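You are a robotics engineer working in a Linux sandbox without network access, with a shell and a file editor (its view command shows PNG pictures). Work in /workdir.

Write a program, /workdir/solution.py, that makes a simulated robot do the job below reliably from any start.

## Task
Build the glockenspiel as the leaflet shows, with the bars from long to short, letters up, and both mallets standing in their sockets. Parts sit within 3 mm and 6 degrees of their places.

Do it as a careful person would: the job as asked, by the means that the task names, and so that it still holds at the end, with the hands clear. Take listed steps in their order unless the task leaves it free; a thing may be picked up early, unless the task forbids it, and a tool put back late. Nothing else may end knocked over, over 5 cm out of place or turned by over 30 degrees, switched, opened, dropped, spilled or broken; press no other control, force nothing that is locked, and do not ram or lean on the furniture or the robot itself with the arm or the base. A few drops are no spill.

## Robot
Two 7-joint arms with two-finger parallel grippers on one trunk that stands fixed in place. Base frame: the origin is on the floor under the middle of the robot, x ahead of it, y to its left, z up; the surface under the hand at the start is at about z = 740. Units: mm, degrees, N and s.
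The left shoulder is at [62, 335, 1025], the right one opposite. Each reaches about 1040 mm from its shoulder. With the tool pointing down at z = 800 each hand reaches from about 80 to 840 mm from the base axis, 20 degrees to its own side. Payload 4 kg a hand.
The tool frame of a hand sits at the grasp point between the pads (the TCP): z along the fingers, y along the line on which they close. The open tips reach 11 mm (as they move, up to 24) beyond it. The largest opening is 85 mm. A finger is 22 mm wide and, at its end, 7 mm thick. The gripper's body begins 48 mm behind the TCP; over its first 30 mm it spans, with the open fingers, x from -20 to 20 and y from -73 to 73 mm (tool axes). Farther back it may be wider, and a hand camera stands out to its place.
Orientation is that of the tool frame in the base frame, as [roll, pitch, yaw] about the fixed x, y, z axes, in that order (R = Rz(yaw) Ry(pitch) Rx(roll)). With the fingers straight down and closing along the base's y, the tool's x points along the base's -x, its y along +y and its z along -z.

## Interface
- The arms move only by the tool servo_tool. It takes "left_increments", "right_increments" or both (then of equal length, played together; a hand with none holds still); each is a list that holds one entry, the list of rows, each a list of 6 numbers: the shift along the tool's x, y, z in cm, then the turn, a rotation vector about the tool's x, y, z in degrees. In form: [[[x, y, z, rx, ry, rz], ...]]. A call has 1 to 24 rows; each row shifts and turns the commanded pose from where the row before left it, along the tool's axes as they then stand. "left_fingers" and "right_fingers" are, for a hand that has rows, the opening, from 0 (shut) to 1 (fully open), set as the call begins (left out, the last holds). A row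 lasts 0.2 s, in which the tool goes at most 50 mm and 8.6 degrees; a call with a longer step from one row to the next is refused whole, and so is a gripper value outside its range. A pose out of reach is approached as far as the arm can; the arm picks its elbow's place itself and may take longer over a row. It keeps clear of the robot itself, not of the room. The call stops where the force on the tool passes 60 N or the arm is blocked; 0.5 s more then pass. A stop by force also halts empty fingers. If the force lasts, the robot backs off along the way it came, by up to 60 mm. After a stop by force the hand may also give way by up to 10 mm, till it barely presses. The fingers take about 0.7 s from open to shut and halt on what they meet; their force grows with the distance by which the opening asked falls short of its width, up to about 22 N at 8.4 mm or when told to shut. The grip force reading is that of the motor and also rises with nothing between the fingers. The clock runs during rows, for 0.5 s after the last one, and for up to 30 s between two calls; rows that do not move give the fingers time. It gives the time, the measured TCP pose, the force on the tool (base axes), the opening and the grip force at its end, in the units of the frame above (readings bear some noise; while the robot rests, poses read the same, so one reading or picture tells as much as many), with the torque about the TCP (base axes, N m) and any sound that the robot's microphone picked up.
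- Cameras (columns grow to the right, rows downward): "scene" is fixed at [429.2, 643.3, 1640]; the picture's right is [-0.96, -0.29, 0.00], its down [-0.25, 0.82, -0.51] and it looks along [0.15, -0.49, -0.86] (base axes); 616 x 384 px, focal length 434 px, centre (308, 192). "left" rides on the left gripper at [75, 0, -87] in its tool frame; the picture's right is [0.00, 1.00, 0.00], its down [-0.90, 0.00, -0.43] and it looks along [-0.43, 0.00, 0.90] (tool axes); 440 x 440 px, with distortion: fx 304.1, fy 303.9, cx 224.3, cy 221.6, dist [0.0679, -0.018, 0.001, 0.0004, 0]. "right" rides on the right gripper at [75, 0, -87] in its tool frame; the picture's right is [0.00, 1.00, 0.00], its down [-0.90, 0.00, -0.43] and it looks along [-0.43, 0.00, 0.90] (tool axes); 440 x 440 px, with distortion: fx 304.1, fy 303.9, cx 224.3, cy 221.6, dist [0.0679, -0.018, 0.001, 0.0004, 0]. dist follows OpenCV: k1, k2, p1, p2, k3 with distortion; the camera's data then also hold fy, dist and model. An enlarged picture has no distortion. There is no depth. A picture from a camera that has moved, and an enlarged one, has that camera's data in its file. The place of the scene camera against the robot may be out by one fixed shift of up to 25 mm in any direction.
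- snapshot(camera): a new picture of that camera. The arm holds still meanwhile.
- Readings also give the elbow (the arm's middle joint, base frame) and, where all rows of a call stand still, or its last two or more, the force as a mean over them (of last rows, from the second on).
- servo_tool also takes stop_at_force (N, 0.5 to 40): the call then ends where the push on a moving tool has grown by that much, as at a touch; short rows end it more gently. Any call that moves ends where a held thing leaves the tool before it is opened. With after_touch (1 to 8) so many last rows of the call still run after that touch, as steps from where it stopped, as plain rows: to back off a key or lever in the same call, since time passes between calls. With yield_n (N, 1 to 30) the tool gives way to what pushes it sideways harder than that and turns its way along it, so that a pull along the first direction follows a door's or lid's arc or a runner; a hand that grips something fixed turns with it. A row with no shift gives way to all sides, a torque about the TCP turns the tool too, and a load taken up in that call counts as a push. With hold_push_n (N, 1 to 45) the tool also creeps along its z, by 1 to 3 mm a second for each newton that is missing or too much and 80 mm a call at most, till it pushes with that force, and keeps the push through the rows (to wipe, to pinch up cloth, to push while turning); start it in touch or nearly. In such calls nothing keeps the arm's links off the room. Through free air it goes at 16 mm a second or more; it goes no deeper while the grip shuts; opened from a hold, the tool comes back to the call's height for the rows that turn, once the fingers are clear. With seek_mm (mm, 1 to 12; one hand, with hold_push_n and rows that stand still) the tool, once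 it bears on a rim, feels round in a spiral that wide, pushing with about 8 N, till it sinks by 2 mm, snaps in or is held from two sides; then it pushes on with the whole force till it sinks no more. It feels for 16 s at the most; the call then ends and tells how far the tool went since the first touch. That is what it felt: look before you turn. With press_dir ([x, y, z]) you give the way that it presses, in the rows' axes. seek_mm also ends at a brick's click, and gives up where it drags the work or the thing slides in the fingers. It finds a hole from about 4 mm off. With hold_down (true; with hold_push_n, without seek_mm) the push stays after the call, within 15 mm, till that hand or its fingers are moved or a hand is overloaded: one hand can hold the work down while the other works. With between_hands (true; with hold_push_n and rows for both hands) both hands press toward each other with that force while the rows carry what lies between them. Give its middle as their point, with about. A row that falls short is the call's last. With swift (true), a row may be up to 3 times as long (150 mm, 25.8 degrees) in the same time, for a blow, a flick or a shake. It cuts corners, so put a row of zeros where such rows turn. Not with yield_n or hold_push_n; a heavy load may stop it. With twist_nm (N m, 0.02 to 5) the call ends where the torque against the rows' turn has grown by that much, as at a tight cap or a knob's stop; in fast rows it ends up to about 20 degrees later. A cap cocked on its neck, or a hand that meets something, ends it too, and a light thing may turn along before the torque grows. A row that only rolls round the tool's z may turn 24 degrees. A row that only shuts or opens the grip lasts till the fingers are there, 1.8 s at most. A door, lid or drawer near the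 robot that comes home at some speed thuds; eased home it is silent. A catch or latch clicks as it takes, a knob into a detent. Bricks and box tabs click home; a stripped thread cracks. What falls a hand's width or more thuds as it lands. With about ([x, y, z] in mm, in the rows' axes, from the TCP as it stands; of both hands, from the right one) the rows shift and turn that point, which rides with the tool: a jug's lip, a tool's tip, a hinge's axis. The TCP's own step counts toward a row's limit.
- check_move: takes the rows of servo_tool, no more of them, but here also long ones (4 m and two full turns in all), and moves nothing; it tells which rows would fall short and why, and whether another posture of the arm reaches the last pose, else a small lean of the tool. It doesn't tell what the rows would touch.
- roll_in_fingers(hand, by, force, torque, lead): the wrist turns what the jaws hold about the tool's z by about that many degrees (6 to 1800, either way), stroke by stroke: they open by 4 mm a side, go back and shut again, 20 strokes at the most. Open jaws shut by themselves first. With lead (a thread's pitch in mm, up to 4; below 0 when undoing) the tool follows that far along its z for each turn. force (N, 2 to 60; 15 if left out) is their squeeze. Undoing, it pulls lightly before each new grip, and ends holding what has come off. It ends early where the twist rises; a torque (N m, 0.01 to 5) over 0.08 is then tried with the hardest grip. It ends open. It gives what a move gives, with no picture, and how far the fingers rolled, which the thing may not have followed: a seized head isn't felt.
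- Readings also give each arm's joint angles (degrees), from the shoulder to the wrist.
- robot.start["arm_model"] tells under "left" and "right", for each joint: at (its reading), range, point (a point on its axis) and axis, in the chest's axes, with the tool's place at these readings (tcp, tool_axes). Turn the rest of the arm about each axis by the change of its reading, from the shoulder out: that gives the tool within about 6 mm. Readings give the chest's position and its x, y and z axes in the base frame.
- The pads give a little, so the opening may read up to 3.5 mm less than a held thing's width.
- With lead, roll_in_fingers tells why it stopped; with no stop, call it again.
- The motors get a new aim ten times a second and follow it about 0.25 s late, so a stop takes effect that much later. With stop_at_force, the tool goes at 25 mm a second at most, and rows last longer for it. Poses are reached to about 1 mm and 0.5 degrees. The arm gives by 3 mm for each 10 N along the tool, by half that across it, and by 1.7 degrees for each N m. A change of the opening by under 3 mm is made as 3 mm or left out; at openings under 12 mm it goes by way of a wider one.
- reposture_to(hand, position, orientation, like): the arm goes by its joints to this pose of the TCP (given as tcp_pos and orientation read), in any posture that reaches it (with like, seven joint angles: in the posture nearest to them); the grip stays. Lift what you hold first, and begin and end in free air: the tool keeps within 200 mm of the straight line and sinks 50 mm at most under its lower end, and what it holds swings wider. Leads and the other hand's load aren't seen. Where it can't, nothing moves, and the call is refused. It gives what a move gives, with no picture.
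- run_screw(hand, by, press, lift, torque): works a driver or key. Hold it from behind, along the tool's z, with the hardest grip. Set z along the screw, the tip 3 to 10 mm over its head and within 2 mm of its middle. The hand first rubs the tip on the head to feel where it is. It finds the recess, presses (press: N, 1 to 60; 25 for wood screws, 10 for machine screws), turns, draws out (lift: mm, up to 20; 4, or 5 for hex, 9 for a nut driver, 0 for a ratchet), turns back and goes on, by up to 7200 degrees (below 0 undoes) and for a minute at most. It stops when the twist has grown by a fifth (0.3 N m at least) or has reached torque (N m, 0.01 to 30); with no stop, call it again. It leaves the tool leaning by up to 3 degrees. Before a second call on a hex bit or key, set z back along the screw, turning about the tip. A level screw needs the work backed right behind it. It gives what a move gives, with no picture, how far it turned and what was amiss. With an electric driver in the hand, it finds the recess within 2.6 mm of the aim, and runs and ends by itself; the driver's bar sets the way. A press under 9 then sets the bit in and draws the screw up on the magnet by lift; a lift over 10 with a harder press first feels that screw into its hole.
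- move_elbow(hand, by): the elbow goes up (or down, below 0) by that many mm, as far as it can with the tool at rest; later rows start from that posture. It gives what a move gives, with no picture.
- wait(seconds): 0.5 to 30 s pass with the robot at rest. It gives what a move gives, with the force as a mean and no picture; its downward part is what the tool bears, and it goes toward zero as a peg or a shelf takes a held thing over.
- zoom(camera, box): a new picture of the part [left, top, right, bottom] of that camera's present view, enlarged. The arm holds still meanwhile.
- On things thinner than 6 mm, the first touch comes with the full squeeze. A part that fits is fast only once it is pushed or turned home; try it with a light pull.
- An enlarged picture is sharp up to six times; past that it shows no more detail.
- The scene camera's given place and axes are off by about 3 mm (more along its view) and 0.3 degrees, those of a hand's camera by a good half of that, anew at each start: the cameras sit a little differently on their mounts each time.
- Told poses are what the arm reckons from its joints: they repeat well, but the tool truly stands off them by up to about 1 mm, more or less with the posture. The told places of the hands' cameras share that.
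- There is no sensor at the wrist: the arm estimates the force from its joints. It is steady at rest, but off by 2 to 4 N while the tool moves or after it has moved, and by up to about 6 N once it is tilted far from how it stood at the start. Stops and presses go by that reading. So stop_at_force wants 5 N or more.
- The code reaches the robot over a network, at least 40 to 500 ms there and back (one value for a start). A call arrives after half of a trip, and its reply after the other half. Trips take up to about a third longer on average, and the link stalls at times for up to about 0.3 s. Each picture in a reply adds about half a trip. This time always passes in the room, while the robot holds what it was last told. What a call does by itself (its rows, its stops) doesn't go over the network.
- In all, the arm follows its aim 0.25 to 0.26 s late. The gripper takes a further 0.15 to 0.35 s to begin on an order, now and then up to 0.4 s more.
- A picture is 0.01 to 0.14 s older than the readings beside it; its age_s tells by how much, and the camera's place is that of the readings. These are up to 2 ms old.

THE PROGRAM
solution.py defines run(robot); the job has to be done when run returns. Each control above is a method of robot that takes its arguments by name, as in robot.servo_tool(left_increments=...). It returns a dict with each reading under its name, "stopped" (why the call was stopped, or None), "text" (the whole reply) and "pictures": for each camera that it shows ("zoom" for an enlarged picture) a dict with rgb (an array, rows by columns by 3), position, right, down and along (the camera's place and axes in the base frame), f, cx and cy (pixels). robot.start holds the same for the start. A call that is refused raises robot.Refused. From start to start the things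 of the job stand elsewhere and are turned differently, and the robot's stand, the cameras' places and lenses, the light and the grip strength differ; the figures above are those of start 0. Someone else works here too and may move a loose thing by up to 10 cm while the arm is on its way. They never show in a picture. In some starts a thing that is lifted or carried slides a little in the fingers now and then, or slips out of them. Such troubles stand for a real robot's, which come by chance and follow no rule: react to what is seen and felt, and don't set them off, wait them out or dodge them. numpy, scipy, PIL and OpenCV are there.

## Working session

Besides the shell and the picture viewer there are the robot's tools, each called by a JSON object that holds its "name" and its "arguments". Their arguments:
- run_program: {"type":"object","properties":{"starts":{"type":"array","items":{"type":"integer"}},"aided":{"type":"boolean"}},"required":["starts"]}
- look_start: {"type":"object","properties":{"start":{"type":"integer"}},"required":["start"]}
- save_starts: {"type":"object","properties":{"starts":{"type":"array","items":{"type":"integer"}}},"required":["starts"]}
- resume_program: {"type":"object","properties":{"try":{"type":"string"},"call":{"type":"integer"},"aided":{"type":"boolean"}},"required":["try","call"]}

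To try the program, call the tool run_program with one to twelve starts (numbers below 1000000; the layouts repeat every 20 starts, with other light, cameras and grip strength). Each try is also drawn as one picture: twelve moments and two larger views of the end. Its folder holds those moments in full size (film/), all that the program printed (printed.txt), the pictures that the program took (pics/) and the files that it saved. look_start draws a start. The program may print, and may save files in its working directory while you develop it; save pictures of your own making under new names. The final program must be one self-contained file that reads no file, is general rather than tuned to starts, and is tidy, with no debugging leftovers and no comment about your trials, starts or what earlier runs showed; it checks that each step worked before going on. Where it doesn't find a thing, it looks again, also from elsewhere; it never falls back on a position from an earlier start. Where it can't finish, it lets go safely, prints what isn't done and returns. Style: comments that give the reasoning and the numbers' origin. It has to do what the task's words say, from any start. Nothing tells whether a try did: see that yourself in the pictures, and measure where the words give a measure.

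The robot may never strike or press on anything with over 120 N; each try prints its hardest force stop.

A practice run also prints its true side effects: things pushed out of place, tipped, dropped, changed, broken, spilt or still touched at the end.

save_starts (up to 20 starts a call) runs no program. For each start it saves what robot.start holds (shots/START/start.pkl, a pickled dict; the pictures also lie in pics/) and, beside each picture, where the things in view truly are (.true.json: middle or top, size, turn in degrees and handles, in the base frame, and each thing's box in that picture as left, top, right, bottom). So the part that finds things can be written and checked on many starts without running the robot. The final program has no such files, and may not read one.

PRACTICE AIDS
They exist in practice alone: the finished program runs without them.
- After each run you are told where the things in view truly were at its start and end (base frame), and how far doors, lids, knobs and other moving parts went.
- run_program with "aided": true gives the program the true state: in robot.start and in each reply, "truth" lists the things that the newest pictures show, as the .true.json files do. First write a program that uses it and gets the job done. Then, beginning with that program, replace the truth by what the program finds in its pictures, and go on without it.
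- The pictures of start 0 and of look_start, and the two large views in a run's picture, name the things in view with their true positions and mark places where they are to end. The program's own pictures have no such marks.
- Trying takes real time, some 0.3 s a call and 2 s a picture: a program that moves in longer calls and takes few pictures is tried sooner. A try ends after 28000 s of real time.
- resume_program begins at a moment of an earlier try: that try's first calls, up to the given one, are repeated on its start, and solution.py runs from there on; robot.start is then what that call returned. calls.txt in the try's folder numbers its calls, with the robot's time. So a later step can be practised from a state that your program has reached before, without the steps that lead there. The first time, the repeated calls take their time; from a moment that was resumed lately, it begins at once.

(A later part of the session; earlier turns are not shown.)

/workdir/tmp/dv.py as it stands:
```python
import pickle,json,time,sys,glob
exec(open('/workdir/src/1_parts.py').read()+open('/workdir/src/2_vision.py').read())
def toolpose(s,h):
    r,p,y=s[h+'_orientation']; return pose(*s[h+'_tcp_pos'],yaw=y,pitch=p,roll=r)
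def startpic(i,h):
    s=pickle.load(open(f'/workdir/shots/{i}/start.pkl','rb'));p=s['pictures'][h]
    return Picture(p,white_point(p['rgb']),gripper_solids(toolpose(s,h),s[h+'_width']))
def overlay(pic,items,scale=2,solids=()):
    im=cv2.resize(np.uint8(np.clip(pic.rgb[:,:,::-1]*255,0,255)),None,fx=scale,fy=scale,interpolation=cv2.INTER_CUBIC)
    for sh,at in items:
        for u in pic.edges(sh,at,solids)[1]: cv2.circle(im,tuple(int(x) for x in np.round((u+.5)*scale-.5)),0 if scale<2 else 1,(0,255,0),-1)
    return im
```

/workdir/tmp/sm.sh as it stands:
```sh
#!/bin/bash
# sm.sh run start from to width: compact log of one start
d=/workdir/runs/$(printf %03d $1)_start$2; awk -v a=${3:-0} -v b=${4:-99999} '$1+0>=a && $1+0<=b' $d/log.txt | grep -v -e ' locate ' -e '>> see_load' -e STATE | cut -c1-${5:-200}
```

```bash
cd /workdir && grep -n 'put_on mallet' runs/013_start12/log.txt | head; t=$(grep 'put_on mallet' runs/013_start12/log.txt | head -1 | awk '{print $1}'); tmp/sm.sh 13 12 $t $((t+62)) 190
```

```text
714:  517 >> put_on mallet 
  517 servo 307 move r 1 [622.3 -119.1 851.6|-179.9 -19.6 88.4] lag [-0.13 0.41 -0.06 0.08 0.02 0.06] w 59.9 F [1.6, 3.5, -2.1] q [-16, 61, -59, 74, 37, 59, 49] ey -439  
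  517 look 67 right [622.3 -119.1 851.6|-179.9 -19.6 88.4] 59.9
  517   fit 67 see_frame frame q=0.82 [500.9 -81.6 738.3|0.0 0.0 -1.6] moved [0.17 -0.05 -0.08 0.00 -0.00 0.01]
  517   fit 67 seated 80 mm green bar q=0.95 [623.0 -84.9 783.1|-0.0 -0.8 88.8] moved [0.10 0.40 0.34 -0.03 -0.77 0.37]
  517 << seated True
  517 << put_on True
  517 >> put_on mallet 
  517 >> plan mallet   
  517    plan 0.0 right [5.9 0.0 16.9|180.0 25.0 0.0]
  517 >> inspect right mallet  
  528 servo 309 move r 16 [569.5 -414.6 871.6|-179.9 0.1 3.5] lag [0.42 0.07 0.41 0.10 -0.10 0.02] w 19.9 F [-0.5, 1.2, -1.5] q [-29, 42, -33, 85, 25, 59, -7] ey -472  
  528 look 68 right [569.5 -414.6 871.6|-179.9 0.1 3.5] 19.9
  528   fit 68 inspect mallet q=0.95 [530.4 -414.5 755.0|-0.0 -0.0 3.3] moved [-0.07 -0.13 -0.11 -0.00 -0.00 -0.19]
  528 >> pick right mallet  
  530 servo 311 move r 4 [536.1 -413.9 805.8|179.8 25.1 3.3] lag [-0.15 -0.26 0.23 -0.18 -0.10 0.03] w 19.9 F [2.1, 1.8, -0.6] q [-19, 59, -27, 66, 24, 85, -5] ey -457  
  532 servo 312 follow r 6 [537.0 -413.7 783.4|179.8 25.0 3.3] lag [0.84 -0.41 0.21 -0.18 -0.00 0.03] w 19.9 F [1.8, 2.1, -1.7] q [-20, 61, -28, 67, 26, 83, -6] ey -462  
  534 servo 313 follow r 7 [536.6 -413.6 773.8|179.8 25.0 3.3] lag [0.32 -0.53 0.01 -0.18 -0.00 0.03] w 19.9 F [1.1, 1.3, -0.9] q [-19, 62, -28, 67, 26, 82, -6] ey -461  
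  535 servo 314 grip r 1 [537.2 -414.5 773.6|179.8 25.0 3.3] lag [0.90 0.40 -0.04 -0.18 -0.00 0.03] w 5.9 F [0.3, 1.6, -0.4] q [-19, 62, -28, 67, 26, 82, -6] ey -463  
  536 servo 315 move r 2 [536.7 -414.1 819.4|179.8 25.0 3.3] lag [0.13 -0.03 -0.56 -0.18 -0.00 0.03] w 5.9 F [0.8, 1.0, -2.3] q [-20, 58, -28, 66, 25, 86, -5] ey -458  
  536 look 69 right [536.7 -414.1 819.4|179.8 25.0 3.3] 5.9
  536   fit 69 see_load mallet q=0.86 [530.7 -414.5 805.9|-0.2 0.8 3.3] moved [0.09 0.03 0.89 0.00 0.77 -0.09]
  536    held [0.2 -0.0 14.7|-180.0 24.2 0.1] mount [-0.52 -0.68 -1.62]
  536 >> insert right mallet  
  541 servo 317 move r 15 [584.6 -280.0 940.1|180.0 -16.6 49.1] lag [-0.04 0.32 -0.12 0.03 -0.00 0.13] w 5.9 F [-0.4, 2.3, -1.4] q [-34, 38, -53, 91, 25, 51, 26] ey -482  
  544 servo 318 move r 14 [642.1 -120.9 928.8|-179.8 -65.8 103.1] lag [-0.45 0.96 -0.05 -0.04 0.03 0.21] w 5.9 F [2.4, 4.5, -1.6] q [-27, 86, -84, 54, 18, 77, 86] ey -535  
  544 look 70 right [642.1 -120.9 928.8|-179.8 -65.8 103.1] 5.9
  544   fit 70 see_load mallet q=0.86 [639.0 -108.7 922.9|10.3 -89.3 92.9] moved [0.55 0.23 1.65 0.00 0.75 0.04]
  544    held [-0.2 -0.2 13.9|-180.0 23.5 0.1] mount [-0.52 -0.66 -1.62]
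  544   fit 70 see_frame frame q=0.57 [500.7 -81.1 737.3|0.0 0.0 -1.5] moved [-1.85 0.46 -1.00 -0.00 -0.00 0.13]
  544 >> survey   
  550 servo 320 move r 24 [501.0 -81.9 1045.1|179.9 0.1 -0.1] lag [0.58 0.29 0.52 -0.10 -0.10 0.10] w 5.9 F [0.6, 0.9, -2.0] q [13, 30, -28, 69, 14, 83, -40] ey -287  
  550 look 71 right [501.0 -81.9 1045.1|179.9 0.1 -0.1] 5.9
  550 >> survey   
  556 servo 322 move r 14 [501.1 -82.0 1045.1|180.0 0.0 89.9] lag [0.09 0.20 0.52 0.00 0.00 0.10] w 5.9 F [0.6, 0.0, -1.3] q [3, 35, -51, 69, 27, 86, 40] ey -324  
  556 look 72 right [501.1 -82.0 1045.1|180.0 0.0 89.9] 5.9
  556 << insert False
  556 >> insert right mallet  
  562 servo 324 move r 12 [640.0 -119.7 931.3|180.0 -66.9 103.1] lag [-0.43 0.10 0.10 -0.26 0.38 0.16] w 5.9 F [2.8, 3.9, -1.5] q [-27, 81, -73, 55, 5, 75, 93] ey -531  
  562 look 73 right [640.0 -119.7 931.3|180.0 -66.9 103.1] 5.9
  562   fit 73 see_load mallet q=0.88 [636.7 -108.1 925.6|9.7 -89.2 93.4] moved [1.19 0.37 3.00 0.00 1.19 -0.09]
  562    held [-0.5 -0.6 13.3|-179.9 22.3 0.1] mount [-0.52 -0.66 -1.62]
  562   fit 73 see_frame frame q=0.68 [501.2 -81.0 738.3|0.0 -0.0 -1.5] moved [-1.59 0.24 -2.71 0.00 -0.00 0.08]
  564 servo 326 move r 5 [591.6 -16.5 891.0|179.6 -68.1 103.7] lag [0.10 0.01 0.96 -0.15 0.40 0.05] w 5.9 F [3.5, 2.2, -1.4] q [-24, 84, -73, 70, 6, 57, 91] ey -510  
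  565 servo 327 follow r 1 [591.6 -16.7 888.4|179.7 -67.9 103.7] lag [0.40 -0.03 0.63 -0.05 0.20 0.05] w 5.9 F [3.2, 3.0, -1.3] q [-24, 84, -73, 70, 7, 56, 92] ey -509  
  566 servo 328 follow r 1 [592.2 -17.8 885.9|179.7 -67.9 103.7] lag [-0.31 0.26 0.21 -0.05 0.20 0.05] w 5.9 F [3.1, 3.0, -1.4] q [-24, 84, -73, 70, 7, 57, 92] ey -511  
  567 servo 329 follow r 1 [591.6 -18.2 884.7|179.7 -67.9 103.7] lag [0.31 -0.28 -0.37 -0.05 0.20 0.05] w 5.9 F [3.7, 3.7, -0.6] q [-24, 84, -73, 70, 7, 56, 92] ey -511  
  571 servo 330 follow r 18 [591.3 -18.0 881.4|179.7 -68.1 103.8] lag [3.84 -0.52 -1.53 0.05 0.40 0.01] w 5.9 F [2.9, 4.0, 5.0] q [-24, 85, -73, 70, 7, 57, 92] ey -511  
  573 servo 331 follow r 24 [591.6 -18.5 881.4|179.4 -68.1 104.1] lag [25.68 -0.13 -11.10 0.02 0.40 -0.10] w 5.9 F [2.9, 4.6, -1.5] q [-24, 85, -73, 70, 7, 57, 92] ey -511 stopped in row 7 (
  573 look 74 right [591.6 -18.5 881.4|179.4 -68.1 104.1] 5.9
  573   fit 74 see_load mallet q=0.70 [588.6 -6.5 876.1|170.1 -88.8 -66.6] moved [0.69 0.56 0.52 -0.00 -0.83 -0.30]
  573   fit 74 see_load mallet q=0.70 [588.4 -6.0 876.1|171.9 -88.3 -68.4] moved [0.16 -0.43 0.98 0.00 0.71 -0.33]
  573    held [-0.1 -0.2 13.9|-179.8 23.6 0.5] mount [-0.52 -0.66 -1.62]
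  575 servo 333 move r 2 [591.3 -17.5 926.7|179.2 -67.6 104.3] lag [0.67 -0.06 0.85 0.01 -0.10 -0.19] w 5.9 F [1.4, 4.3, -3.7] q [-24, 80, -74, 70, 5, 58, 89] ey -510  
  575 << insert False
  575 >> insert right mallet  
  577 servo 334 move r 6 [641.1 -118.8 928.2|179.2 -66.4 104.5] lag [-0.65 -0.25 0.84 0.32 -0.01 0.02] w 5.9 F [3.0, 4.0, -0.4] q [-27, 81, -73, 54, 6, 76, 93] ey -528  
  577 look 75 right [641.1 -118.8 928.2|179.2 -66.4 104.5] 5.9
  577   fit 75 see_load mallet q=0.84 [638.1 -107.2 922.4|-15.9 -89.4 119.7] moved [1.04 0.06 2.20 0.00 0.61 0.32]
  577    held [-0.5 -0.2 13.3|-179.9 23.0 0.2] mount [-0.52 -0.66 -1.62]
  577   fit 75 see_frame frame q=0.59 [500.8 -81.2 737.7|0.0 -0.0 -1.5] moved [-2.07 1.42 -0.55 0.00 -0.00 0.77]
  577 >> survey   
```

```bash
cd /workdir && python3 tmp/ov.py 13/12 1.2 2 69 70 73 74
```

```text
(no output)
```

View /workdir/tmp/a.png

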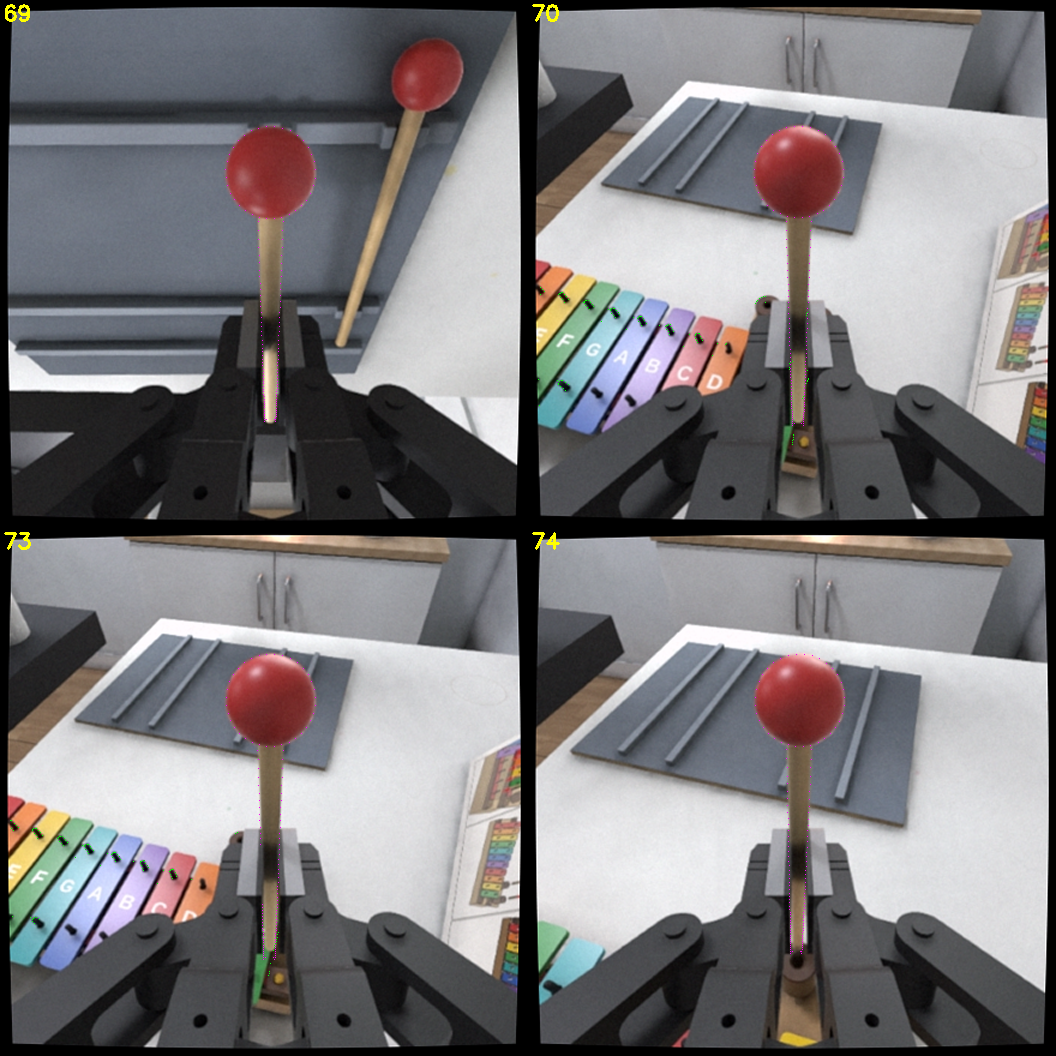

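```bash
cd /workdir && t=$(grep 'put_on mallet' runs/013_start3/log.txt | head -1 | awk '{print $1}'); tmp/sm.sh 13 3 $((t+18)) $((t+135)) 200 | grep -v -e 'follow r 1 ' -e '>> plan' | cut -c1-215
```

```text
  555 servo 332 move l 20 [299.6 399.8 1040.7|-179.7 -0.2 -42.8] lag [-0.16 0.42 -0.70 0.30 0.20 -0.01] w 59.6 F [0.5, 0.9, -0.8] q [-84, -12, -53, 113, -10, 74, 76] ey 237  
  562 servo 334 move r 9 [548.7 -320.1 863.8|180.0 0.0 -0.1] lag [0.84 -0.51 -0.88 0.00 -0.00 -0.21] w 20.0 F [-1.4, -0.3, 0.1] q [-3, 35, -6, 93, 4, 51, -5] ey -349  
  562 look 75 right [548.7 -320.1 863.8|180.0 0.0 -0.1] 20.0
  562   fit 75 inspect mallet q=0.98 [514.1 -321.2 752.6|0.0 -0.0 -0.2] moved [2.16 -0.79 6.61 0.00 -0.00 0.09]
  562 >> pick right mallet  
  564 servo 336 move r 4 [520.2 -320.4 802.7|-179.9 24.9 -0.4] lag [-0.34 -0.83 -1.14 0.18 0.10 0.16] w 20.0 F [-1.9, -2.5, -0.3] q [-2, 54, -5, 73, 3, 77, -4] ey -348  
  566 servo 337 follow r 6 [521.4 -320.3 780.1|-179.9 24.8 -0.4] lag [1.00 -0.94 -1.10 0.18 0.20 0.16] w 20.0 F [-1.1, -0.9, 0.4] q [-2, 56, -5, 73, 3, 75, -4] ey -348  
  568 servo 338 follow r 7 [521.0 -320.9 772.1|-180.0 24.8 -0.4] lag [-0.20 -0.34 -2.75 0.08 0.20 0.16] w 20.0 F [-3.1, -0.6, 5.1] q [-2, 56, -5, 73, 3, 74, -4] ey -348  
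  569 servo 339 grip r 1 [521.9 -320.9 772.5|180.0 24.8 -0.1] lag [0.44 -0.34 -3.49 -0.05 0.20 -0.11] w 6.0 F [-1.0, -1.0, 5.7] q [-2, 56, -5, 73, 3, 74, -3] ey -348  
  570 servo 340 move r 2 [520.7 -321.0 814.9|180.0 24.8 -0.1] lag [0.46 -0.24 -0.63 -0.05 0.20 -0.11] w 6.0 F [-2.4, -1.7, -1.2] q [-2, 53, -5, 72, 3, 79, -3] ey -347  
  570 look 76 right [520.7 -321.0 814.9|180.0 24.8 -0.1] 6.0
  570   fit 76 see_load mallet q=0.93 [514.2 -322.3 799.0|0.0 -1.4 -0.2] moved [1.96 0.17 1.02 -0.00 -1.40 -0.12]
  570    held [0.7 1.3 17.2|-179.9 26.2 0.1] mount [0.06 0.34 -2.47]
  570 >> insert right mallet  
  574 servo 342 move r 16 [548.8 -159.7 941.4|179.5 -14.5 53.0] lag [0.79 0.05 -1.24 -0.44 0.01 -0.00] w 6.0 F [-0.3, -3.8, -0.7] q [-3, 28, -25, 94, 5, 47, 31] ey -347  
  578 servo 343 move r 16 [584.2 41.8 932.8|179.5 -63.6 120.0] lag [0.71 0.46 -0.12 0.08 -0.20 -0.15] w 6.0 F [-2.7, -1.4, -1.7] q [-5, 78, -64, 45, -1, 80, 96] ey -381  
  578 look 77 right [584.2 41.8 932.8|179.5 -63.6 120.0] 6.0
  578   fit 77 see_load mallet q=0.67 [575.4 54.6 926.9|-38.5 -89.1 158.0] moved [-0.28 -0.59 0.26 -0.00 0.49 0.45]
  578   fit 77 see_load mallet q=0.73 [575.6 54.2 926.8|-23.7 -88.7 143.3] moved [5.64 1.45 5.71 -0.00 -4.03 0.41]
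  578    held [1.3 -1.5 16.1|179.9 25.2 -0.3] mount [0.06 -0.99 -2.47]
  578   fit 77 see_frame frame q=0.81 [577.2 51.6 741.4|0.0 -0.0 89.0] moved [-1.16 -0.18 1.21 0.00 -0.00 -0.41]
  581 servo 345 move r 5 [509.7 125.8 895.2|-179.8 -64.5 119.0] lag [0.73 0.03 -0.03 0.09 -0.27 -0.27] w 6.0 F [-3.0, -1.1, -1.5] q [-3, 78, -64, 63, -2, 60, 96] ey -364  
  585 servo 349 follow r 6 [509.3 125.7 880.3|180.0 -64.7 119.1] lag [-0.12 0.32 0.27 -0.02 -0.07 -0.31] w 6.0 F [-4.6, -0.2, -1.6] q [-3, 79, -63, 63, -2, 60, 97] ey -365  
  590 servo 350 follow r 24 [509.6 125.4 854.2|-179.8 -64.8 118.9] lag [1.79 0.42 -1.08 0.00 0.03 -0.23] w 6.0 F [-3.8, -1.6, 1.8] q [-3, 82, -63, 63, -1, 59, 98] ey -363  
  592 servo 351 follow r 6 [509.7 125.5 854.2|-179.8 -64.8 118.9] lag [8.23 0.52 -4.07 0.00 0.03 -0.23] w 6.0 F [-4.7, -0.2, -2.2] q [-3, 82, -63, 63, -1, 59, 98] ey -363 stopped in row 6 (right hand)
  592 look 78 right [509.7 125.5 854.2|-179.8 -64.8 118.9] 6.0
  592   fit 78 see_load mallet q=0.69 [501.2 137.9 848.1|-72.9 -90.0 -168.0] moved [0.14 -0.05 0.13 -0.00 0.04 -0.16]
  592   fit 78 see_load mallet q=0.81 [500.6 138.9 848.1|-179.6 -89.0 -61.3] moved [-0.35 0.02 2.01 0.00 2.07 -0.20]
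  592    held [1.3 -1.5 17.2|180.0 26.2 -0.1] mount [0.06 -0.99 -2.47]
  592 << insert True
  594 servo 353 grip r 1 [509.7 125.4 854.1|-179.7 -64.8 118.8] lag [-0.13 -0.05 -0.04 0.01 0.03 -0.19] w 16.0 F [-4.4, -1.1, -3.1] q [-3, 82, -63, 63, -1, 59, 98] ey -363  
  595 servo 354 move r 2 [534.3 81.3 877.5|-179.8 -64.8 118.9] lag [-0.48 -0.02 -0.69 0.00 0.03 -0.23] w 16.0 F [-3.0, -1.5, -2.8] q [-6, 80, -63, 60, -1, 66, 99] ey -387  
  595 >> seated right mallet  
  597 servo 355 move r 2 [584.5 41.0 928.9|-179.8 -64.8 119.0] lag [-0.23 -0.51 -0.07 0.09 0.03 -0.27] w 60.4 F [-4.1, -0.4, -3.3] q [-6, 78, -63, 46, -2, 80, 97] ey -384  
  597 look 79 right [584.5 41.0 928.9|-179.8 -64.8 119.0] 60.4
  597   fit 79 see_frame frame q=0.80 [577.7 51.7 741.4|0.0 -0.0 89.2] moved [0.15 -0.49 0.07 0.00 -0.00 0.25]
  597   fit 79 seated mallet q=0.87 [501.9 139.7 849.5|10.6 -88.3 78.7] moved [-1.92 -0.53 -1.86 0.01 1.70 -0.32]
  597 << seated True
  597 << put_on True
  597 >> put_on mallet 
  597    plan 0.0026726543048525286 right [5.9 0.0 16.9|180.0 25.0 0.0]
  597 >> inspect right mallet  
  617 servo 357 move r 14 [564.9 -171.6 979.4|-179.7 -31.0 56.6] lag [-0.56 -0.63 0.37 0.10 0.02 0.10] w 20.4 F [-0.8, -1.7, 0.8] q [-26, 27, -42, 100, -6, 36, 51] ey -422  
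  621 servo 358 move r 14 [547.7 -367.6 863.4|-179.9 -0.2 -0.3] lag [-0.27 0.64 -0.13 0.10 0.20 0.10] w 20.4 F [-0.5, -0.7, 1.4] q [-10, 35, -9, 93, 7, 51, -1] ey -381  
  621 look 80 right [547.7 -367.6 863.4|-179.9 -0.2 -0.3] 20.4
  621   fit 80 inspect mallet q=0.93 [514.6 -365.8 754.4|0.0 -0.0 -0.2] moved [1.31 -0.23 8.04 0.00 -0.00 0.00]
  621 >> pick right mallet  
  623 servo 360 move r 4 [520.3 -366.0 806.2|179.9 25.1 -0.3] lag [-0.35 0.19 -0.12 -0.06 -0.10 0.09] w 20.4 F [-1.7, -0.2, 0.7] q [-8, 54, -8, 72, 7, 79, -2] ey -383  
  624 servo 361 follow r 6 [519.9 -365.9 783.4|179.9 25.1 -0.3] lag [-0.38 0.09 0.78 -0.06 -0.10 0.09] w 20.4 F [-1.2, -2.5, -0.7] q [-7, 56, -8, 73, 7, 76, -2] ey -383  
  626 servo 362 follow r 7 [520.4 -366.0 773.2|179.9 25.1 -0.3] lag [0.16 0.19 0.75 -0.06 -0.10 0.09] w 20.4 F [-1.5, -1.9, 0.5] q [-7, 57, -8, 73, 8, 75, -2] ey -383  
  628 servo 363 grip r 1 [520.3 -365.9 774.5|179.9 25.1 -0.3] lag [-0.48 0.09 -0.39 -0.06 -0.10 0.09] w 6.0 F [-2.2, -1.4, 0.1] q [-7, 57, -8, 73, 8, 75, -2] ey -384  
  629 servo 364 move r 2 [520.2 -365.5 818.7|179.9 25.1 -0.3] lag [-0.23 -0.31 0.38 -0.06 -0.10 0.09] w 6.0 F [-1.6, 0.4, -1.5] q [-7, 53, -8, 72, 7, 80, -2] ey -382  
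  629 look 81 right [520.2 -365.5 818.7|179.9 25.1 -0.3] 6.0
  629   fit 81 see_load mallet q=0.84 [516.1 -365.2 804.0|-0.1 -0.3 -0.3] moved [0.19 -0.24 -0.20 0.00 -0.30 -0.03]
  629    held [2.5 -0.3 15.1|-180.0 25.4 0.0] mount [0.06 -0.99 -5.11]
  629 >> insert right mallet  
  633 servo 366 move r 16 [459.3 -131.0 1064.7|180.0 -12.8 -6.9] lag [-0.02 0.24 0.30 -0.01 0.09 0.15] w 6.0 F [-0.4, -1.7, -0.2] q [20, 12, -13, 91, 12, 67, -44] ey -303  
  637 servo 367 move r 16 [376.0 192.7 978.4|180.0 -64.7 -15.9] lag [43.45 -0.56 -19.78 -0.12 0.10 0.09] w 6.0 F [0.0, -1.5, -1.0] q [81, 53, -8, 69, 68, 89, -125] ey 1  
  637 PRINT the right arm fell short of a pose: out of reach
  637 >> put_down right 
  641 servo 368 move r 16 [473.0 -189.9 1065.8|179.9 -3.2 -5.2] lag [-0.66 0.53 -0.84 -0.10 0.18 0.11] w 6.0 F [-1.6, -0.7, -0.6] q [9, 16, -14, 84, 5, 77, -29] ey -316  
  644 servo 369 move r 15 [517.7 -366.6 783.9|179.7 25.4 -0.2] lag [-1.13 0.80 0.30 -0.29 0.00 0.03] w 6.0 F [-1.5, -1.4, -0.5] q [-8, 56, -8, 73, 8, 76, -2] ey -383  
  648 servo 370 follow r 12 [518.3 -366.3 774.4|179.7 25.3 -0.2] lag [-2.31 0.50 -3.57 -0.29 0.10 0.03] w 6.0 F [-1.9, -0.5, 0.4] q [-8, 57, -8, 73, 8, 75, -2] ey -384 stopped in row 12 (right hand): 
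  649 servo 371 grip r 1 [518.3 -366.4 774.5|179.7 25.3 -0.2] lag [-0.04 0.10 -0.09 -0.27 0.10 0.02] w 16.0 F [-1.4, -0.8, -0.2] q [-8, 57, -8, 73, 8, 75, -2] ey -384  
  651 servo 372 move r 2 [541.8 -366.6 822.9|179.7 25.3 -0.2] lag [0.42 0.25 1.11 -0.27 0.10 0.02] w 16.0 F [-0.7, 0.0, -0.4] q [-7, 55, -8, 65, 7, 84, -1] ey -380  
  652 servo 373 move r 4 [541.9 -366.8 979.0|180.0 25.2 -0.1] lag [0.45 0.40 0.89 0.04 0.18 -0.07] w 16.0 F [-1.7, -1.0, -0.7] q [-7, 47, -8, 53, 6, 105, 0] ey -373  
  652 >> survey   
  655 servo 374 move r 6 [513.9 -366.3 1045.6|179.9 0.1 -0.1] lag [-0.26 0.51 0.02 -0.10 -0.10 0.10] w 85.2 F [0.1, -0.7, -0.6] q [-12, 21, -11, 80, 4, 78, 0] ey -367  
  655 look 82 right [513.9 -366.3 1045.6|179.9 0.1 -0.1] 85.2
  655    plan 0.0026726543048525286 right [5.9 0.0 16.9|180.0 25.0 0.0]
  655 >> inspect right mallet  
  661 servo 376 move r 6 [550.4 -366.2 861.9|179.9 0.2 -0.1] lag [0.71 0.08 0.02 -0.10 -0.20 -0.17] w 20.0 F [0.4, -2.1, 0.2] q [-11, 36, -10, 92, 8, 52, -2] ey -383  
  661 look 83 right [550.4 -366.2 861.9|179.9 0.2 -0.1] 20.0
  661   fit 83 inspect mallet q=0.97 [511.6 -366.1 753.2|-0.0 -0.0 -0.1] moved [1.75 -0.15 8.23 0.00 -0.00 0.15]
  661 >> pick right mallet  
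  662 servo 378 move r 4 [517.2 -366.0 802.5|-179.7 25.0 -0.1] lag [-0.49 -0.09 -0.16 0.29 -0.00 -0.02] w 20.0 F [-0.4, -0.2, 1.1] q [-8, 54, -8, 73, 7, 77, -1] ey -383  
  664 servo 379 follow r 6 [518.1 -366.4 780.1|-179.8 24.9 -0.2] lag [0.50 0.31 -0.18 0.23 0.10 0.07] w 20.0 F [-1.6, -3.0, 0.5] q [-8, 56, -8, 73, 7, 75, -1] ey -383  
  666 servo 380 follow r 7 [517.7 -366.2 772.3|-179.9 24.9 -0.2] lag [-0.80 0.11 -2.00 0.13 0.10 0.07] w 20.0 F [-3.2, -0.7, 6.1] q [-7, 56, -8, 74, 7, 74, -2] ey -383  
  668 servo 381 grip r 1 [518.6 -366.2 772.3|180.0 24.6 -0.3] lag [0.02 0.11 -2.38 0.07 0.40 0.16] w 6.0 F [-2.8, -0.7, 5.1] q [-7, 56, -8, 74, 7, 74, -2] ey -382  
  669 servo 382 move r 2 [518.0 -366.0 815.2|180.0 24.7 -0.3] lag [0.36 -0.09 -0.22 0.07 0.30 0.16] w 6.0 F [-0.8, -2.3, -2.4] q [-7, 53, -8, 73, 7, 79, -1] ey -382  
  669 look 84 right [518.0 -366.0 815.2|180.0 24.7 -0.3] 6.0
  669   fit 84 see_load mallet q=0.84 [513.8 -365.8 801.4|-0.0 -1.1 -0.2] moved [2.15 -0.34 2.26 0.00 -1.24 0.06]
  669    held [2.0 -0.2 14.3|180.0 25.8 -0.1] mount [0.06 -0.73 -5.11]
  669 >> insert right mallet  
```

```bash
cd /workdir && tmp/sm.sh 13 14 0 110 200 | grep -v -e 'follow r 1 ' -e '>> plan' | sed 's/ q \[.*\] ey/ ey/' | cut -c1-190
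```

```text
    0 >> park left
    4 servo 1 move l 19 [299.1 400.1 1040.0|-179.9 -0.2 -44.8] lag [-0.71 0.56 0.00 0.10 0.20 -0.05] w 85.2 F [-0.6, -0.3, 1.0] ey 265  
    8 >> park right
   12 servo 3 move r 19 [299.7 -399.7 1040.3|180.0 0.1 44.8] lag [-0.00 -0.42 -0.30 0.00 -0.10 0.17] w 85.2 F [0.8, 0.3, -1.0] ey -299  
   16 >> put_on pin rail 
   16    plan 2.166666666666667 right [-2.4 0.0 27.6|180.0 -10.0 0.0]
   16 >> inspect right pin rail  
   41 servo 5 move r 11 [658.1 -355.7 933.3|180.0 -10.0 4.4] lag [0.48 -1.16 0.23 0.04 0.00 -0.25] w 27.3 F [-0.2, 0.4, -0.6] ey -369  
   41 look 1 right [658.1 -355.7 933.3|180.0 -10.0 4.4] 27.3
   41   fit 1 inspect pin rail q=0.83 [629.6 -359.6 755.7|0.0 0.0 4.2] moved [0.84 -0.69 -0.11 0.00 0.00 0.08]
   41   fit 1 inspect pin rail q=0.48 [654.1 -357.8 755.5|0.0 -0.0 4.2] moved [0.67 -0.68 -0.33 0.00 -0.00 0.09]
   41   fit 1 inspect pin rail q=0.61 [605.2 -361.4 755.5|0.0 -0.0 4.2] moved [-0.65 -0.74 -0.39 0.00 -0.00 0.07]
   41 >> pick right pin rail  
   42 servo 7 move r 3 [627.3 -359.1 813.5|180.0 -10.2 4.4] lag [0.19 -0.69 0.13 0.03 0.20 -0.17] w 27.3 F [-0.8, 0.4, 0.5] ey -375  
   44 servo 8 follow r 6 [627.4 -359.2 791.5|180.0 -10.1 4.4] lag [0.28 -0.59 0.14 0.03 0.10 -0.17] w 27.3 F [0.1, -0.3, 1.0] ey -375  
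   46 servo 9 follow r 7 [627.6 -359.3 782.0|180.0 -10.1 4.4] lag [0.55 -0.47 -0.31 0.03 0.10 -0.17] w 27.3 F [0.9, 1.1, -0.9] ey -376  
   47 servo 10 grip r 1 [627.6 -359.3 781.9|180.0 -10.1 4.4] lag [0.54 -0.47 -0.22 0.03 0.10 -0.17] w 13.9 F [0.9, 1.1, -0.8] ey -376  
   48 servo 11 move r 2 [627.3 -359.3 826.8|180.0 -10.0 4.4] lag [0.22 -0.50 -0.17 0.03 0.00 -0.17] w 13.9 F [0.7, 0.5, -1.7] ey -375  
   48 look 2 right [627.3 -359.3 826.8|180.0 -10.0 4.4] 13.9
   48   fit 2 see_load pin rail q=0.96 [629.9 -360.0 799.7|0.0 0.0 4.4] moved [0.07 0.28 -0.21 0.01 -0.08 0.02]
   48    held [-2.2 0.9 27.1|-180.0 -10.0 -0.0] mount [-0.30 -0.00 1.71]
   48 >> insert right pin rail  
   52 servo 13 move r 14 [676.1 -2.8 909.6|180.0 -10.2 7.7] lag [0.34 -0.40 1.01 -0.00 0.18 0.06] w 13.9 F [-0.1, 0.0, -1.2] ey -173  
   52 look 3 right [676.1 -2.8 909.6|180.0 -10.2 7.7] 13.9
   52   fit 3 see_load pin rail q=0.95 [678.3 -2.5 882.4|0.0 -0.0 7.8] moved [0.16 -0.02 -0.13 0.02 0.14 0.04]
   52    held [-2.6 0.0 27.2|-180.0 -10.2 -0.1] mount [-0.30 -0.92 1.71]
   52   fit 3 see_frame frame q=0.98 [628.8 -8.9 740.9|-0.0 -0.0 -169.1] moved [-0.34 -0.61 -2.06 0.00 -0.00 -0.12]
   54 servo 15 move r 4 [632.6 -37.1 827.6|180.0 -8.8 7.8] lag [-0.16 -0.42 0.24 0.06 -0.06 -0.19] w 13.9 F [-0.2, 0.0, -1.0] ey -186  
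   62 servo 19 follow r 24 [632.9 -37.5 813.2|180.0 -8.8 7.3] lag [0.41 0.39 -0.15 0.03 -0.41 -0.05] w 13.9 F [1.6, 0.0, 0.2] ey -183  
   66 servo 20 follow r 18 [631.1 -38.0 811.4|-179.9 -10.5 7.4] lag [-0.75 -0.23 -1.21 0.09 0.24 0.20] w 13.9 F [-0.2, -0.3, -1.7] ey -182  
   70 servo 21 follow r 13 [631.6 -37.9 797.4|179.9 -10.2 7.4] lag [-0.08 -0.26 -2.35 -0.11 0.04 0.20] w 13.9 F [-1.3, -1.1, 1.3] ey -179  
   70 look 4 right [631.6 -37.9 797.4|179.9 -10.2 7.4] 13.9
   70   fit 4 see_load pin rail q=0.97 [633.8 -37.7 770.2|-0.1 -0.1 7.5] moved [-0.01 -0.07 0.02 0.02 -0.09 0.04]
   70    held [-2.6 0.1 27.2|-179.9 -10.1 -0.1] mount [-0.30 -0.92 1.71]
   70 << insert True
   72 servo 23 grip r 1 [631.5 -38.0 797.4|179.9 -10.2 7.4] lag [-0.19 -0.17 -2.37 -0.11 0.04 0.20] w 23.9 F [0.1, -0.4, -1.3] ey -179  
   72 servo 24 move r 1 [626.8 -38.9 819.3|179.9 -10.2 7.4] lag [-1.03 0.11 0.23 -0.11 0.04 0.20] w 23.9 F [0.7, -0.8, -0.4] ey -184  
   72 >> seated right pin rail  
   74 servo 25 move r 3 [675.1 -2.5 905.4|179.9 -10.1 7.4] lag [-0.94 -0.33 -0.47 -0.11 -0.06 0.20] w 60.1 F [0.0, 0.9, 0.2] ey -171  
   74 look 5 right [675.1 -2.5 905.4|179.9 -10.1 7.4] 60.1
   74   fit 5 see_frame frame q=0.80 [628.8 -8.0 734.1|-0.0 -0.0 -169.3] moved [-1.48 -0.87 -6.73 -0.00 -0.00 -0.18]
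   74   fit 5 seated pin rail q=0.98 [633.6 -38.1 769.5|0.4 -0.0 -172.5] moved [0.78 1.58 4.85 0.43 -0.01 0.01]
   74 << seated False
   74 >> seated right pin rail  
   75 servo 27 move r 1 [679.2 -22.2 934.9|180.0 -10.3 7.8] lag [0.40 -0.26 0.28 0.06 0.14 -0.19] w 60.1 F [-0.6, -0.2, -1.3] ey -185  
   75 look 6 right [679.2 -22.2 934.9|180.0 -10.3 7.8] 60.1
   75   fit 6 see_frame frame q=0.50 [629.7 -5.5 726.5|-0.0 -0.0 -169.2] moved [-1.34 -0.66 -7.67 -0.00 -0.00 0.05]
   75 << seated False
   75 PRINT the pin rail does not sit right
   76 servo 29 move r 1 [678.9 -21.8 934.9|180.0 -10.2 7.9] lag [0.08 -0.64 0.18 0.07 0.01 -0.25] w 60.1 F [-0.7, -0.1, -1.5] ey -185  
   76 >> survey   
   79 servo 30 move r 6 [560.1 -36.9 1036.5|179.9 -14.9 0.2] lag [0.35 -0.42 -0.67 -0.05 -0.10 -0.19] w 84.9 F [1.3, -1.3, -1.3] ey -217  
   79 look 7 right [560.1 -36.9 1036.5|179.9 -14.9 0.2] 84.9
   79    plan 1.6666666666666667 right [-2.4 0.0 27.6|180.0 -10.0 0.0]
   79 >> inspect right pin rail  
   84 servo 32 move r 6 [661.1 -34.3 945.1|180.0 -9.7 7.2] lag [-0.41 0.33 0.88 -0.06 -0.30 0.32] w 27.9 F [-0.1, 0.1, -1.4] ey -195  
   84 look 8 right [661.1 -34.3 945.1|180.0 -9.7 7.2] 27.9
   84   fit 8 inspect pin rail q=0.83 [633.9 -37.7 770.1|0.0 -0.0 7.5] moved [-0.10 -0.13 1.69 0.00 -0.00 -0.05]
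   84   fit 8 inspect pin rail q=0.52 [658.2 -34.5 770.0|0.0 -0.0 7.5] moved [-0.07 -0.15 1.59 0.00 -0.00 -0.05]
   84   fit 8 inspect pin rail q=0.49 [609.5 -40.9 769.7|0.0 -0.0 7.5] moved [-0.20 -0.11 1.31 0.00 -0.00 -0.05]
   84 >> pick right pin rail  
   85 servo 34 move r 3 [631.8 -37.5 830.3|180.0 -9.9 7.3] lag [0.48 -0.46 -0.50 -0.03 -0.10 0.17] w 27.9 F [-1.1, 0.8, 0.2] ey -184  
   87 servo 35 follow r 6 [630.8 -37.7 807.6|180.0 -9.8 7.8] lag [-0.65 -0.40 0.02 0.06 -0.20 -0.32] w 27.6 F [-0.3, -0.7, -0.1] ey -181  
   89 servo 36 follow r 7 [631.8 -38.0 797.9|180.0 -9.8 7.8] lag [0.34 0.03 -0.11 0.06 -0.20 -0.32] w 27.9 F [-0.1, 0.2, -0.4] ey -179  
   91 servo 37 grip r 1 [631.9 -38.1 797.9|180.0 -9.9 7.7] lag [0.43 0.14 -0.10 0.04 -0.10 -0.22] w 13.9 F [0.1, 0.1, -0.4] ey -179  
   92 servo 38 move r 2 [631.1 -38.1 843.1|180.0 -9.8 7.7] lag [-0.32 0.04 -0.43 0.04 -0.20 -0.22] w 13.9 F [-0.7, 1.0, -0.7] ey -186  
   92 look 9 right [631.1 -38.1 843.1|180.0 -9.8 7.7] 13.9
   92   fit 9 see_load pin rail q=0.92 [633.5 -37.7 815.6|0.0 0.1 7.6] moved [-0.18 0.03 -0.73 0.02 0.04 -0.11]
   92    held [-2.3 -0.0 27.5|180.0 -9.9 0.1] mount [-0.30 -0.92 1.71]
   92 >> insert right pin rail  
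   94 servo 40 move r 5 [675.6 -1.2 902.2|180.0 -9.8 7.8] lag [-0.26 -0.67 -0.11 0.05 -0.14 -0.20] w 13.9 F [0.7, -0.9, 0.2] ey -169  
   94 look 10 right [675.6 -1.2 902.2|180.0 -9.8 7.8] 13.9
   94   fit 10 see_load pin rail q=0.92 [677.6 -1.2 874.8|0.0 0.0 7.6] moved [0.19 0.31 0.09 0.01 -0.12 -0.06]
   94    held [-2.7 0.3 27.3|-180.0 -9.8 0.2] mount [-0.30 -0.89 1.71]
   94   fit 10 see_frame frame q=0.96 [627.7 -9.6 740.5|0.0 -0.0 -169.2] moved [1.42 -0.00 6.39 0.00 0.00 0.06]
   96 servo 42 move r 4 [631.8 -37.9 828.0|-179.9 -8.7 7.7] lag [0.13 0.01 -0.29 0.12 0.17 0.02] w 13.9 F [0.5, -0.6, -1.2] ey -184  
  104 servo 46 follow r 24 [631.6 -37.5 813.3|-179.9 -8.8 7.2] lag [0.14 0.31 -0.47 0.10 -0.08 0.17] w 13.9 F [-1.1, 0.0, 0.0] ey -181  
  108 servo 47 follow r 18 [630.9 -38.2 811.5|180.0 -9.9 7.6] lag [0.03 0.04 -1.33 0.01 -0.03 0.12] w 13.9 F [0.0, -1.3, -0.9] ey -180  
```

```bash
cd /workdir && python3 tmp/gb.py 13/14 1.1 2 5 6 && cp tmp/a.png tmp/b.png && python3 tmp/ov.py 13/3 1.1 2 75 77 && python3 -c "
import cv2,numpy as np
cv2.imwrite('tmp/a.png',np.vstack([cv2.imread('tmp/b.png'),cv2.imread('tmp/a.png')]))"
```

```text
5 see_frame old 0.80 new 0.80 [ 0.   -0.    0.02 -0.    0.    0.  ]
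6 see_frame old 0.50 new 0.50 [ 0.    0.    0.02  0.   -0.   -0.  ]
```

View /workdir/tmp/a.png

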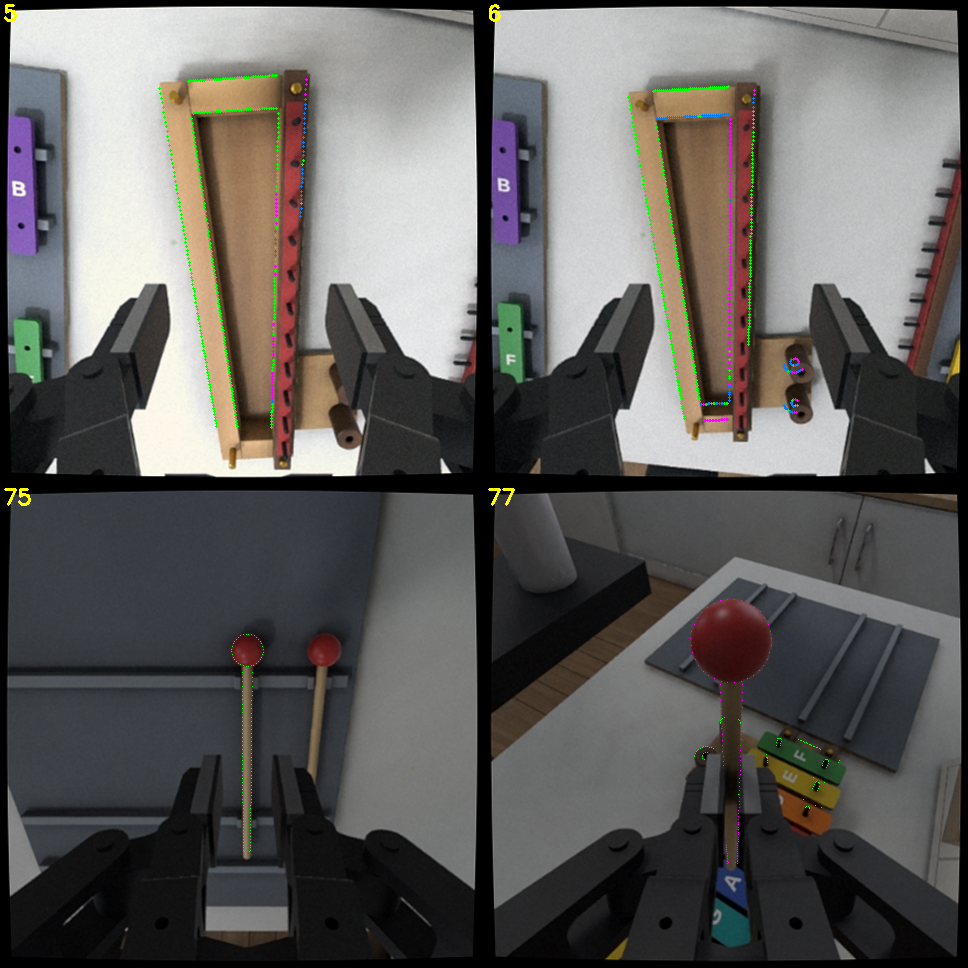

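```bash
cd /workdir && grep -n -e PRINT -e '>> stand_up' runs/013_start14/log.txt | cut -c1-100; t=$(grep '>> stand_up' runs/013_start14/log.txt | head -1 | awk '{print $1}'); tmp/sm.sh 13 14 $((t-8)) $((t+30)) 200 | grep -v -e 'follow r 1 ' -e '>> plan' | sed 's/ q \[.*\] ey/ ey/' | cut -c1-190;  grep -B7 -e 'made out' runs/013_start3/log.txt | sed 's/ q \[.*\] ey/ ey/' | cut -c1-190
```

```text
81:   75 PRINT the pin rail does not sit right
138:  117 PRINT the pin rail does not sit right
153:  121 >> stand_up fallen pin rail  
168:  140 PRINT the fingers missed the fallen pin rail
280:  194 >> stand_up fallen pin rail  
297:  244 PRINT the fingers missed the fallen pin rail
373:  329 PRINT the left arm fell short of a pose: out of reach
377:  336 PRINT the left arm fell short of a pose: out of reach
422:  427 PRINT the left arm fell short of a pose: out of reach
462:  522 PRINT the left arm fell short of a pose: out of reach
531:  672 >> stand_up fallen pin rail  
563:  712 >> stand_up fallen pin rail  
577:  730 PRINT the fingers missed the fallen pin rail
689:  892 PRINT the pin rail is not to be seen
803: 1050 PRINT the pin rail is not to be seen
807: 1061 PRINT Not put on: pin rail, 130 mm red bar, 125 mm orange bar, 120 mm yellow bar, 115 mm g
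  113 servo 50 grip r 1 [630.6 -38.3 794.5|180.0 -9.9 7.5] lag [-0.62 0.10 0.33 -0.01 0.07 0.22] w 23.9 F [-0.2, -0.2, -0.9] ey -177  
  114 servo 51 move r 1 [626.4 -39.4 819.8|180.0 -9.9 7.5] lag [-0.55 0.64 -0.33 -0.01 0.07 0.22] w 23.9 F [0.5, -0.9, -0.1] ey -183  
  114 >> seated right pin rail  
  115 servo 52 move r 3 [674.5 -2.7 905.6|180.0 -9.9 7.5] lag [-0.62 -0.61 -0.78 -0.01 0.07 0.22] w 60.1 F [2.3, 0.7, 0.0] ey -170  
  115 look 12 right [674.5 -2.7 905.6|180.0 -9.9 7.5] 60.1
  115   fit 12 see_frame frame q=0.85 [628.0 -8.5 734.5|0.0 -0.0 -169.2] moved [-0.51 0.33 -6.02 0.00 0.00 0.05]
  115   fit 12 seated pin rail q=0.94 [633.0 -38.4 769.8|0.3 -0.0 -172.4] moved [0.59 1.40 4.75 0.28 -0.01 0.02]
  115 << seated False
  115 >> seated right pin rail  
  117 servo 54 move r 1 [677.6 -22.3 934.7|179.9 -9.8 7.6] lag [-0.34 -0.77 0.19 -0.09 -0.03 0.12] w 60.1 F [-0.5, -0.5, -0.2] ey -183  
  117 look 13 right [677.6 -22.3 934.7|179.9 -9.8 7.6] 60.1
  117   fit 13 see_frame frame q=0.52 [629.1 -5.8 726.1|-0.0 -0.0 -169.2] moved [-1.59 -0.83 -8.44 -0.00 -0.00 0.03]
  117 << seated False
  117 PRINT the pin rail does not sit right
  119 servo 56 move r 1 [678.0 -23.4 934.4|179.9 -9.8 7.6] lag [-0.08 0.53 0.49 -0.07 -0.02 0.09] w 60.1 F [-0.1, -0.1, -0.4] ey -183  
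  119 >> survey   
  121 servo 57 move r 6 [557.9 -38.6 1036.2|179.8 -15.0 0.3] lag [-0.67 0.58 -0.63 -0.12 0.00 -0.29] w 84.9 F [0.3, -0.6, -0.1] ey -217  
  121 look 14 right [557.9 -38.6 1036.2|179.8 -15.0 0.3] 84.9
  121 >> stand_up fallen pin rail  
  121    plan 0.0 right [0.0 24.6 27.1|180.0 15.0 90.0]
  121 >> inspect right fallen pin rail  
  132 servo 59 move r 16 [631.9 -235.6 937.2|180.0 0.0 93.9] lag [-0.72 0.17 0.37 0.00 0.00 -0.20] w 13.3 F [-0.1, -0.3, -1.1] ey -339  
  132 look 15 right [631.9 -235.6 937.2|180.0 0.0 93.9] 13.3
  132   fit 15 inspect fallen pin rail q=0.95 [630.2 -220.0 740.5|0.0 0.0 2.9] moved [-0.51 -0.38 -0.03 0.00 -0.00 -0.02]
  132   fit 15 inspect fallen pin rail q=0.75 [654.7 -218.7 740.7|-0.0 0.0 2.9] moved [-0.52 0.85 0.22 0.00 0.00 -0.01]
  132   fit 15 inspect fallen pin rail q=0.76 [605.7 -221.2 740.7|-0.0 0.0 2.9] moved [-0.56 0.01 0.18 0.00 -0.00 -0.06]
  132 >> pick right fallen pin rail  
  134 servo 61 move r 4 [628.4 -195.4 799.2|-179.9 15.2 93.2] lag [-0.04 -0.55 -0.12 0.03 -0.20 -0.26] w 13.3 F [-0.4, 0.5, -0.5] ey -242  
  136 servo 62 follow r 6 [628.7 -195.3 777.0|-179.9 15.1 93.1] lag [0.09 -0.24 0.06 0.06 -0.10 -0.16] w 13.3 F [-1.1, 0.8, -0.8] ey -240  
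  138 servo 63 follow r 7 [629.1 -193.6 771.3|180.0 15.1 93.2] lag [0.60 0.24 -4.53 -0.07 -0.10 -0.26] w 13.3 F [-1.4, 1.0, -0.2] ey -239 stopped in row 7 (right hand):
  139 servo 64 move r 1 [629.0 -195.7 772.4|180.0 15.1 93.1] lag [-1.92 -0.21 0.93 -0.04 -0.10 -0.16] w 13.3 F [-1.0, -0.5, -0.5] ey -240  
  140 servo 65 grip r 1 [628.9 -195.5 773.5|180.0 15.1 93.1] lag [-1.62 -0.26 -0.37 -0.03 -0.08 -0.13] w 0.0 F [-1.4, 0.4, -0.1] ey -240  
  140 PRINT the fingers missed the fallen pin rail
  141 servo 66 grip r 1 [628.9 -195.5 773.5|180.0 15.1 93.1] lag [-1.62 -0.26 -0.37 -0.03 -0.08 -0.13] w 9.9 F [-1.4, 0.5, 0.1] ey -240  
  142 servo 67 move r 2 [628.6 -195.3 855.4|180.0 15.0 93.2] lag [-1.31 -0.55 -0.06 -0.06 0.02 -0.23] w 9.9 F [0.1, -1.4, -0.5] ey -249  
  142 >> survey   
  147 servo 68 move r 16 [630.5 -220.0 1046.0|180.0 0.0 -0.1] lag [0.28 0.44 -0.38 0.00 -0.00 0.10] w 85.2 F [0.6, -0.1, 0.8] ey -282  
  147 look 16 right [630.5 -220.0 1046.0|180.0 0.0 -0.1] 85.2
  147    plan 1.160979922596319 left [-25.0 0.0 26.1|180.0 0.0 180.0]
  147 >> inspect left pin rail  
  147 >> park right
  746 servo 416 follow r 7 [517.3 -365.7 779.0|-179.9 24.9 -0.2] lag [0.83 -0.06 -0.09 0.10 0.10 0.01] w 20.4 F [-3.0, -0.7, 0.7] ey -381  
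  748 servo 417 grip r 1 [517.2 -365.7 779.1|-179.9 24.9 -0.2] lag [0.69 -0.06 -0.14 0.10 0.10 0.01] w 6.0 F [-2.9, -0.9, 0.8] ey -381  
  749 servo 418 move r 2 [516.8 -365.5 824.2|-179.9 25.0 -0.2] lag [0.29 -0.26 -0.06 0.10 0.00 0.01] w 6.0 F [-3.8, -0.1, -0.7] ey -380  
  749 look 90 right [516.8 -365.5 824.2|-179.9 25.0 -0.2] 6.0
  749 >> see_load right 
  749   fit 90 see_load mallet q=0.00 [516.1 -365.5 804.2|0.1 1.5 -0.2] moved [-0.00 0.01 -0.22 -0.00 1.43 0.08]
  749   fit 90 see_load mallet q=0.00 [498.4 -365.8 812.4|0.1 -5.9 -0.2] moved [-0.03 -0.44 2.42 0.01 8.01 0.10]
  749 PRINT the mallet is not to be made out in the fingers
```

```bash
cd /workdir && python3 tmp/ov.py 13/14 1.1 2 15 16 && cp tmp/a.png tmp/b.png && python3 tmp/ov.py 13/3 1.1 2 89 90 && python3 -c "
import cv2,numpy as np
cv2.imwrite('tmp/a.png',np.vstack([cv2.imread('tmp/b.png'),cv2.imread('tmp/a.png')]))"; grep -e 'look 89' -A3 runs/013_start3/log.txt | cut -c1-170; tmp/sm.sh 13 14 0 400 | grep -e 'inspect .*fallen.*q=0.[89]' -e 'locate fallen' | cut -c1-150
```

```text
  740 look 89 right [547.8 -365.5 880.5|180.0 0.2 -0.1] 20.4
  740   fit 89 inspect mallet q=0.98 [510.6 -365.7 762.3|0.0 0.0 -0.2] moved [-0.26 0.01 -0.78 0.00 0.00 0.05]
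  740 >> pick right mallet  
  742 servo 414 move r 4 [516.7 -365.5 812.4|-179.9 25.0 -0.2] lag [-0.31 -0.26 -1.11 0.10 0.00 0.01] w 20.4 F [-1.4, -1.0, -0.6] q [-7, 53, -8, 73, 7, 79, -1] ey -380  
  132   fit 15 inspect fallen pin rail q=0.95 [630.2 -220.0 740.5|0.0 0.0 2.9] moved [-0.51 -0.38 -0.03 0.00 -0.00 -0.02]
  236   fit 23 inspect fallen pin rail q=0.95 [630.9 -222.3 739.7|0.0 -0.0 3.1] moved [-0.01 -0.29 -1.82 0.00 -0.00 0.20]
```

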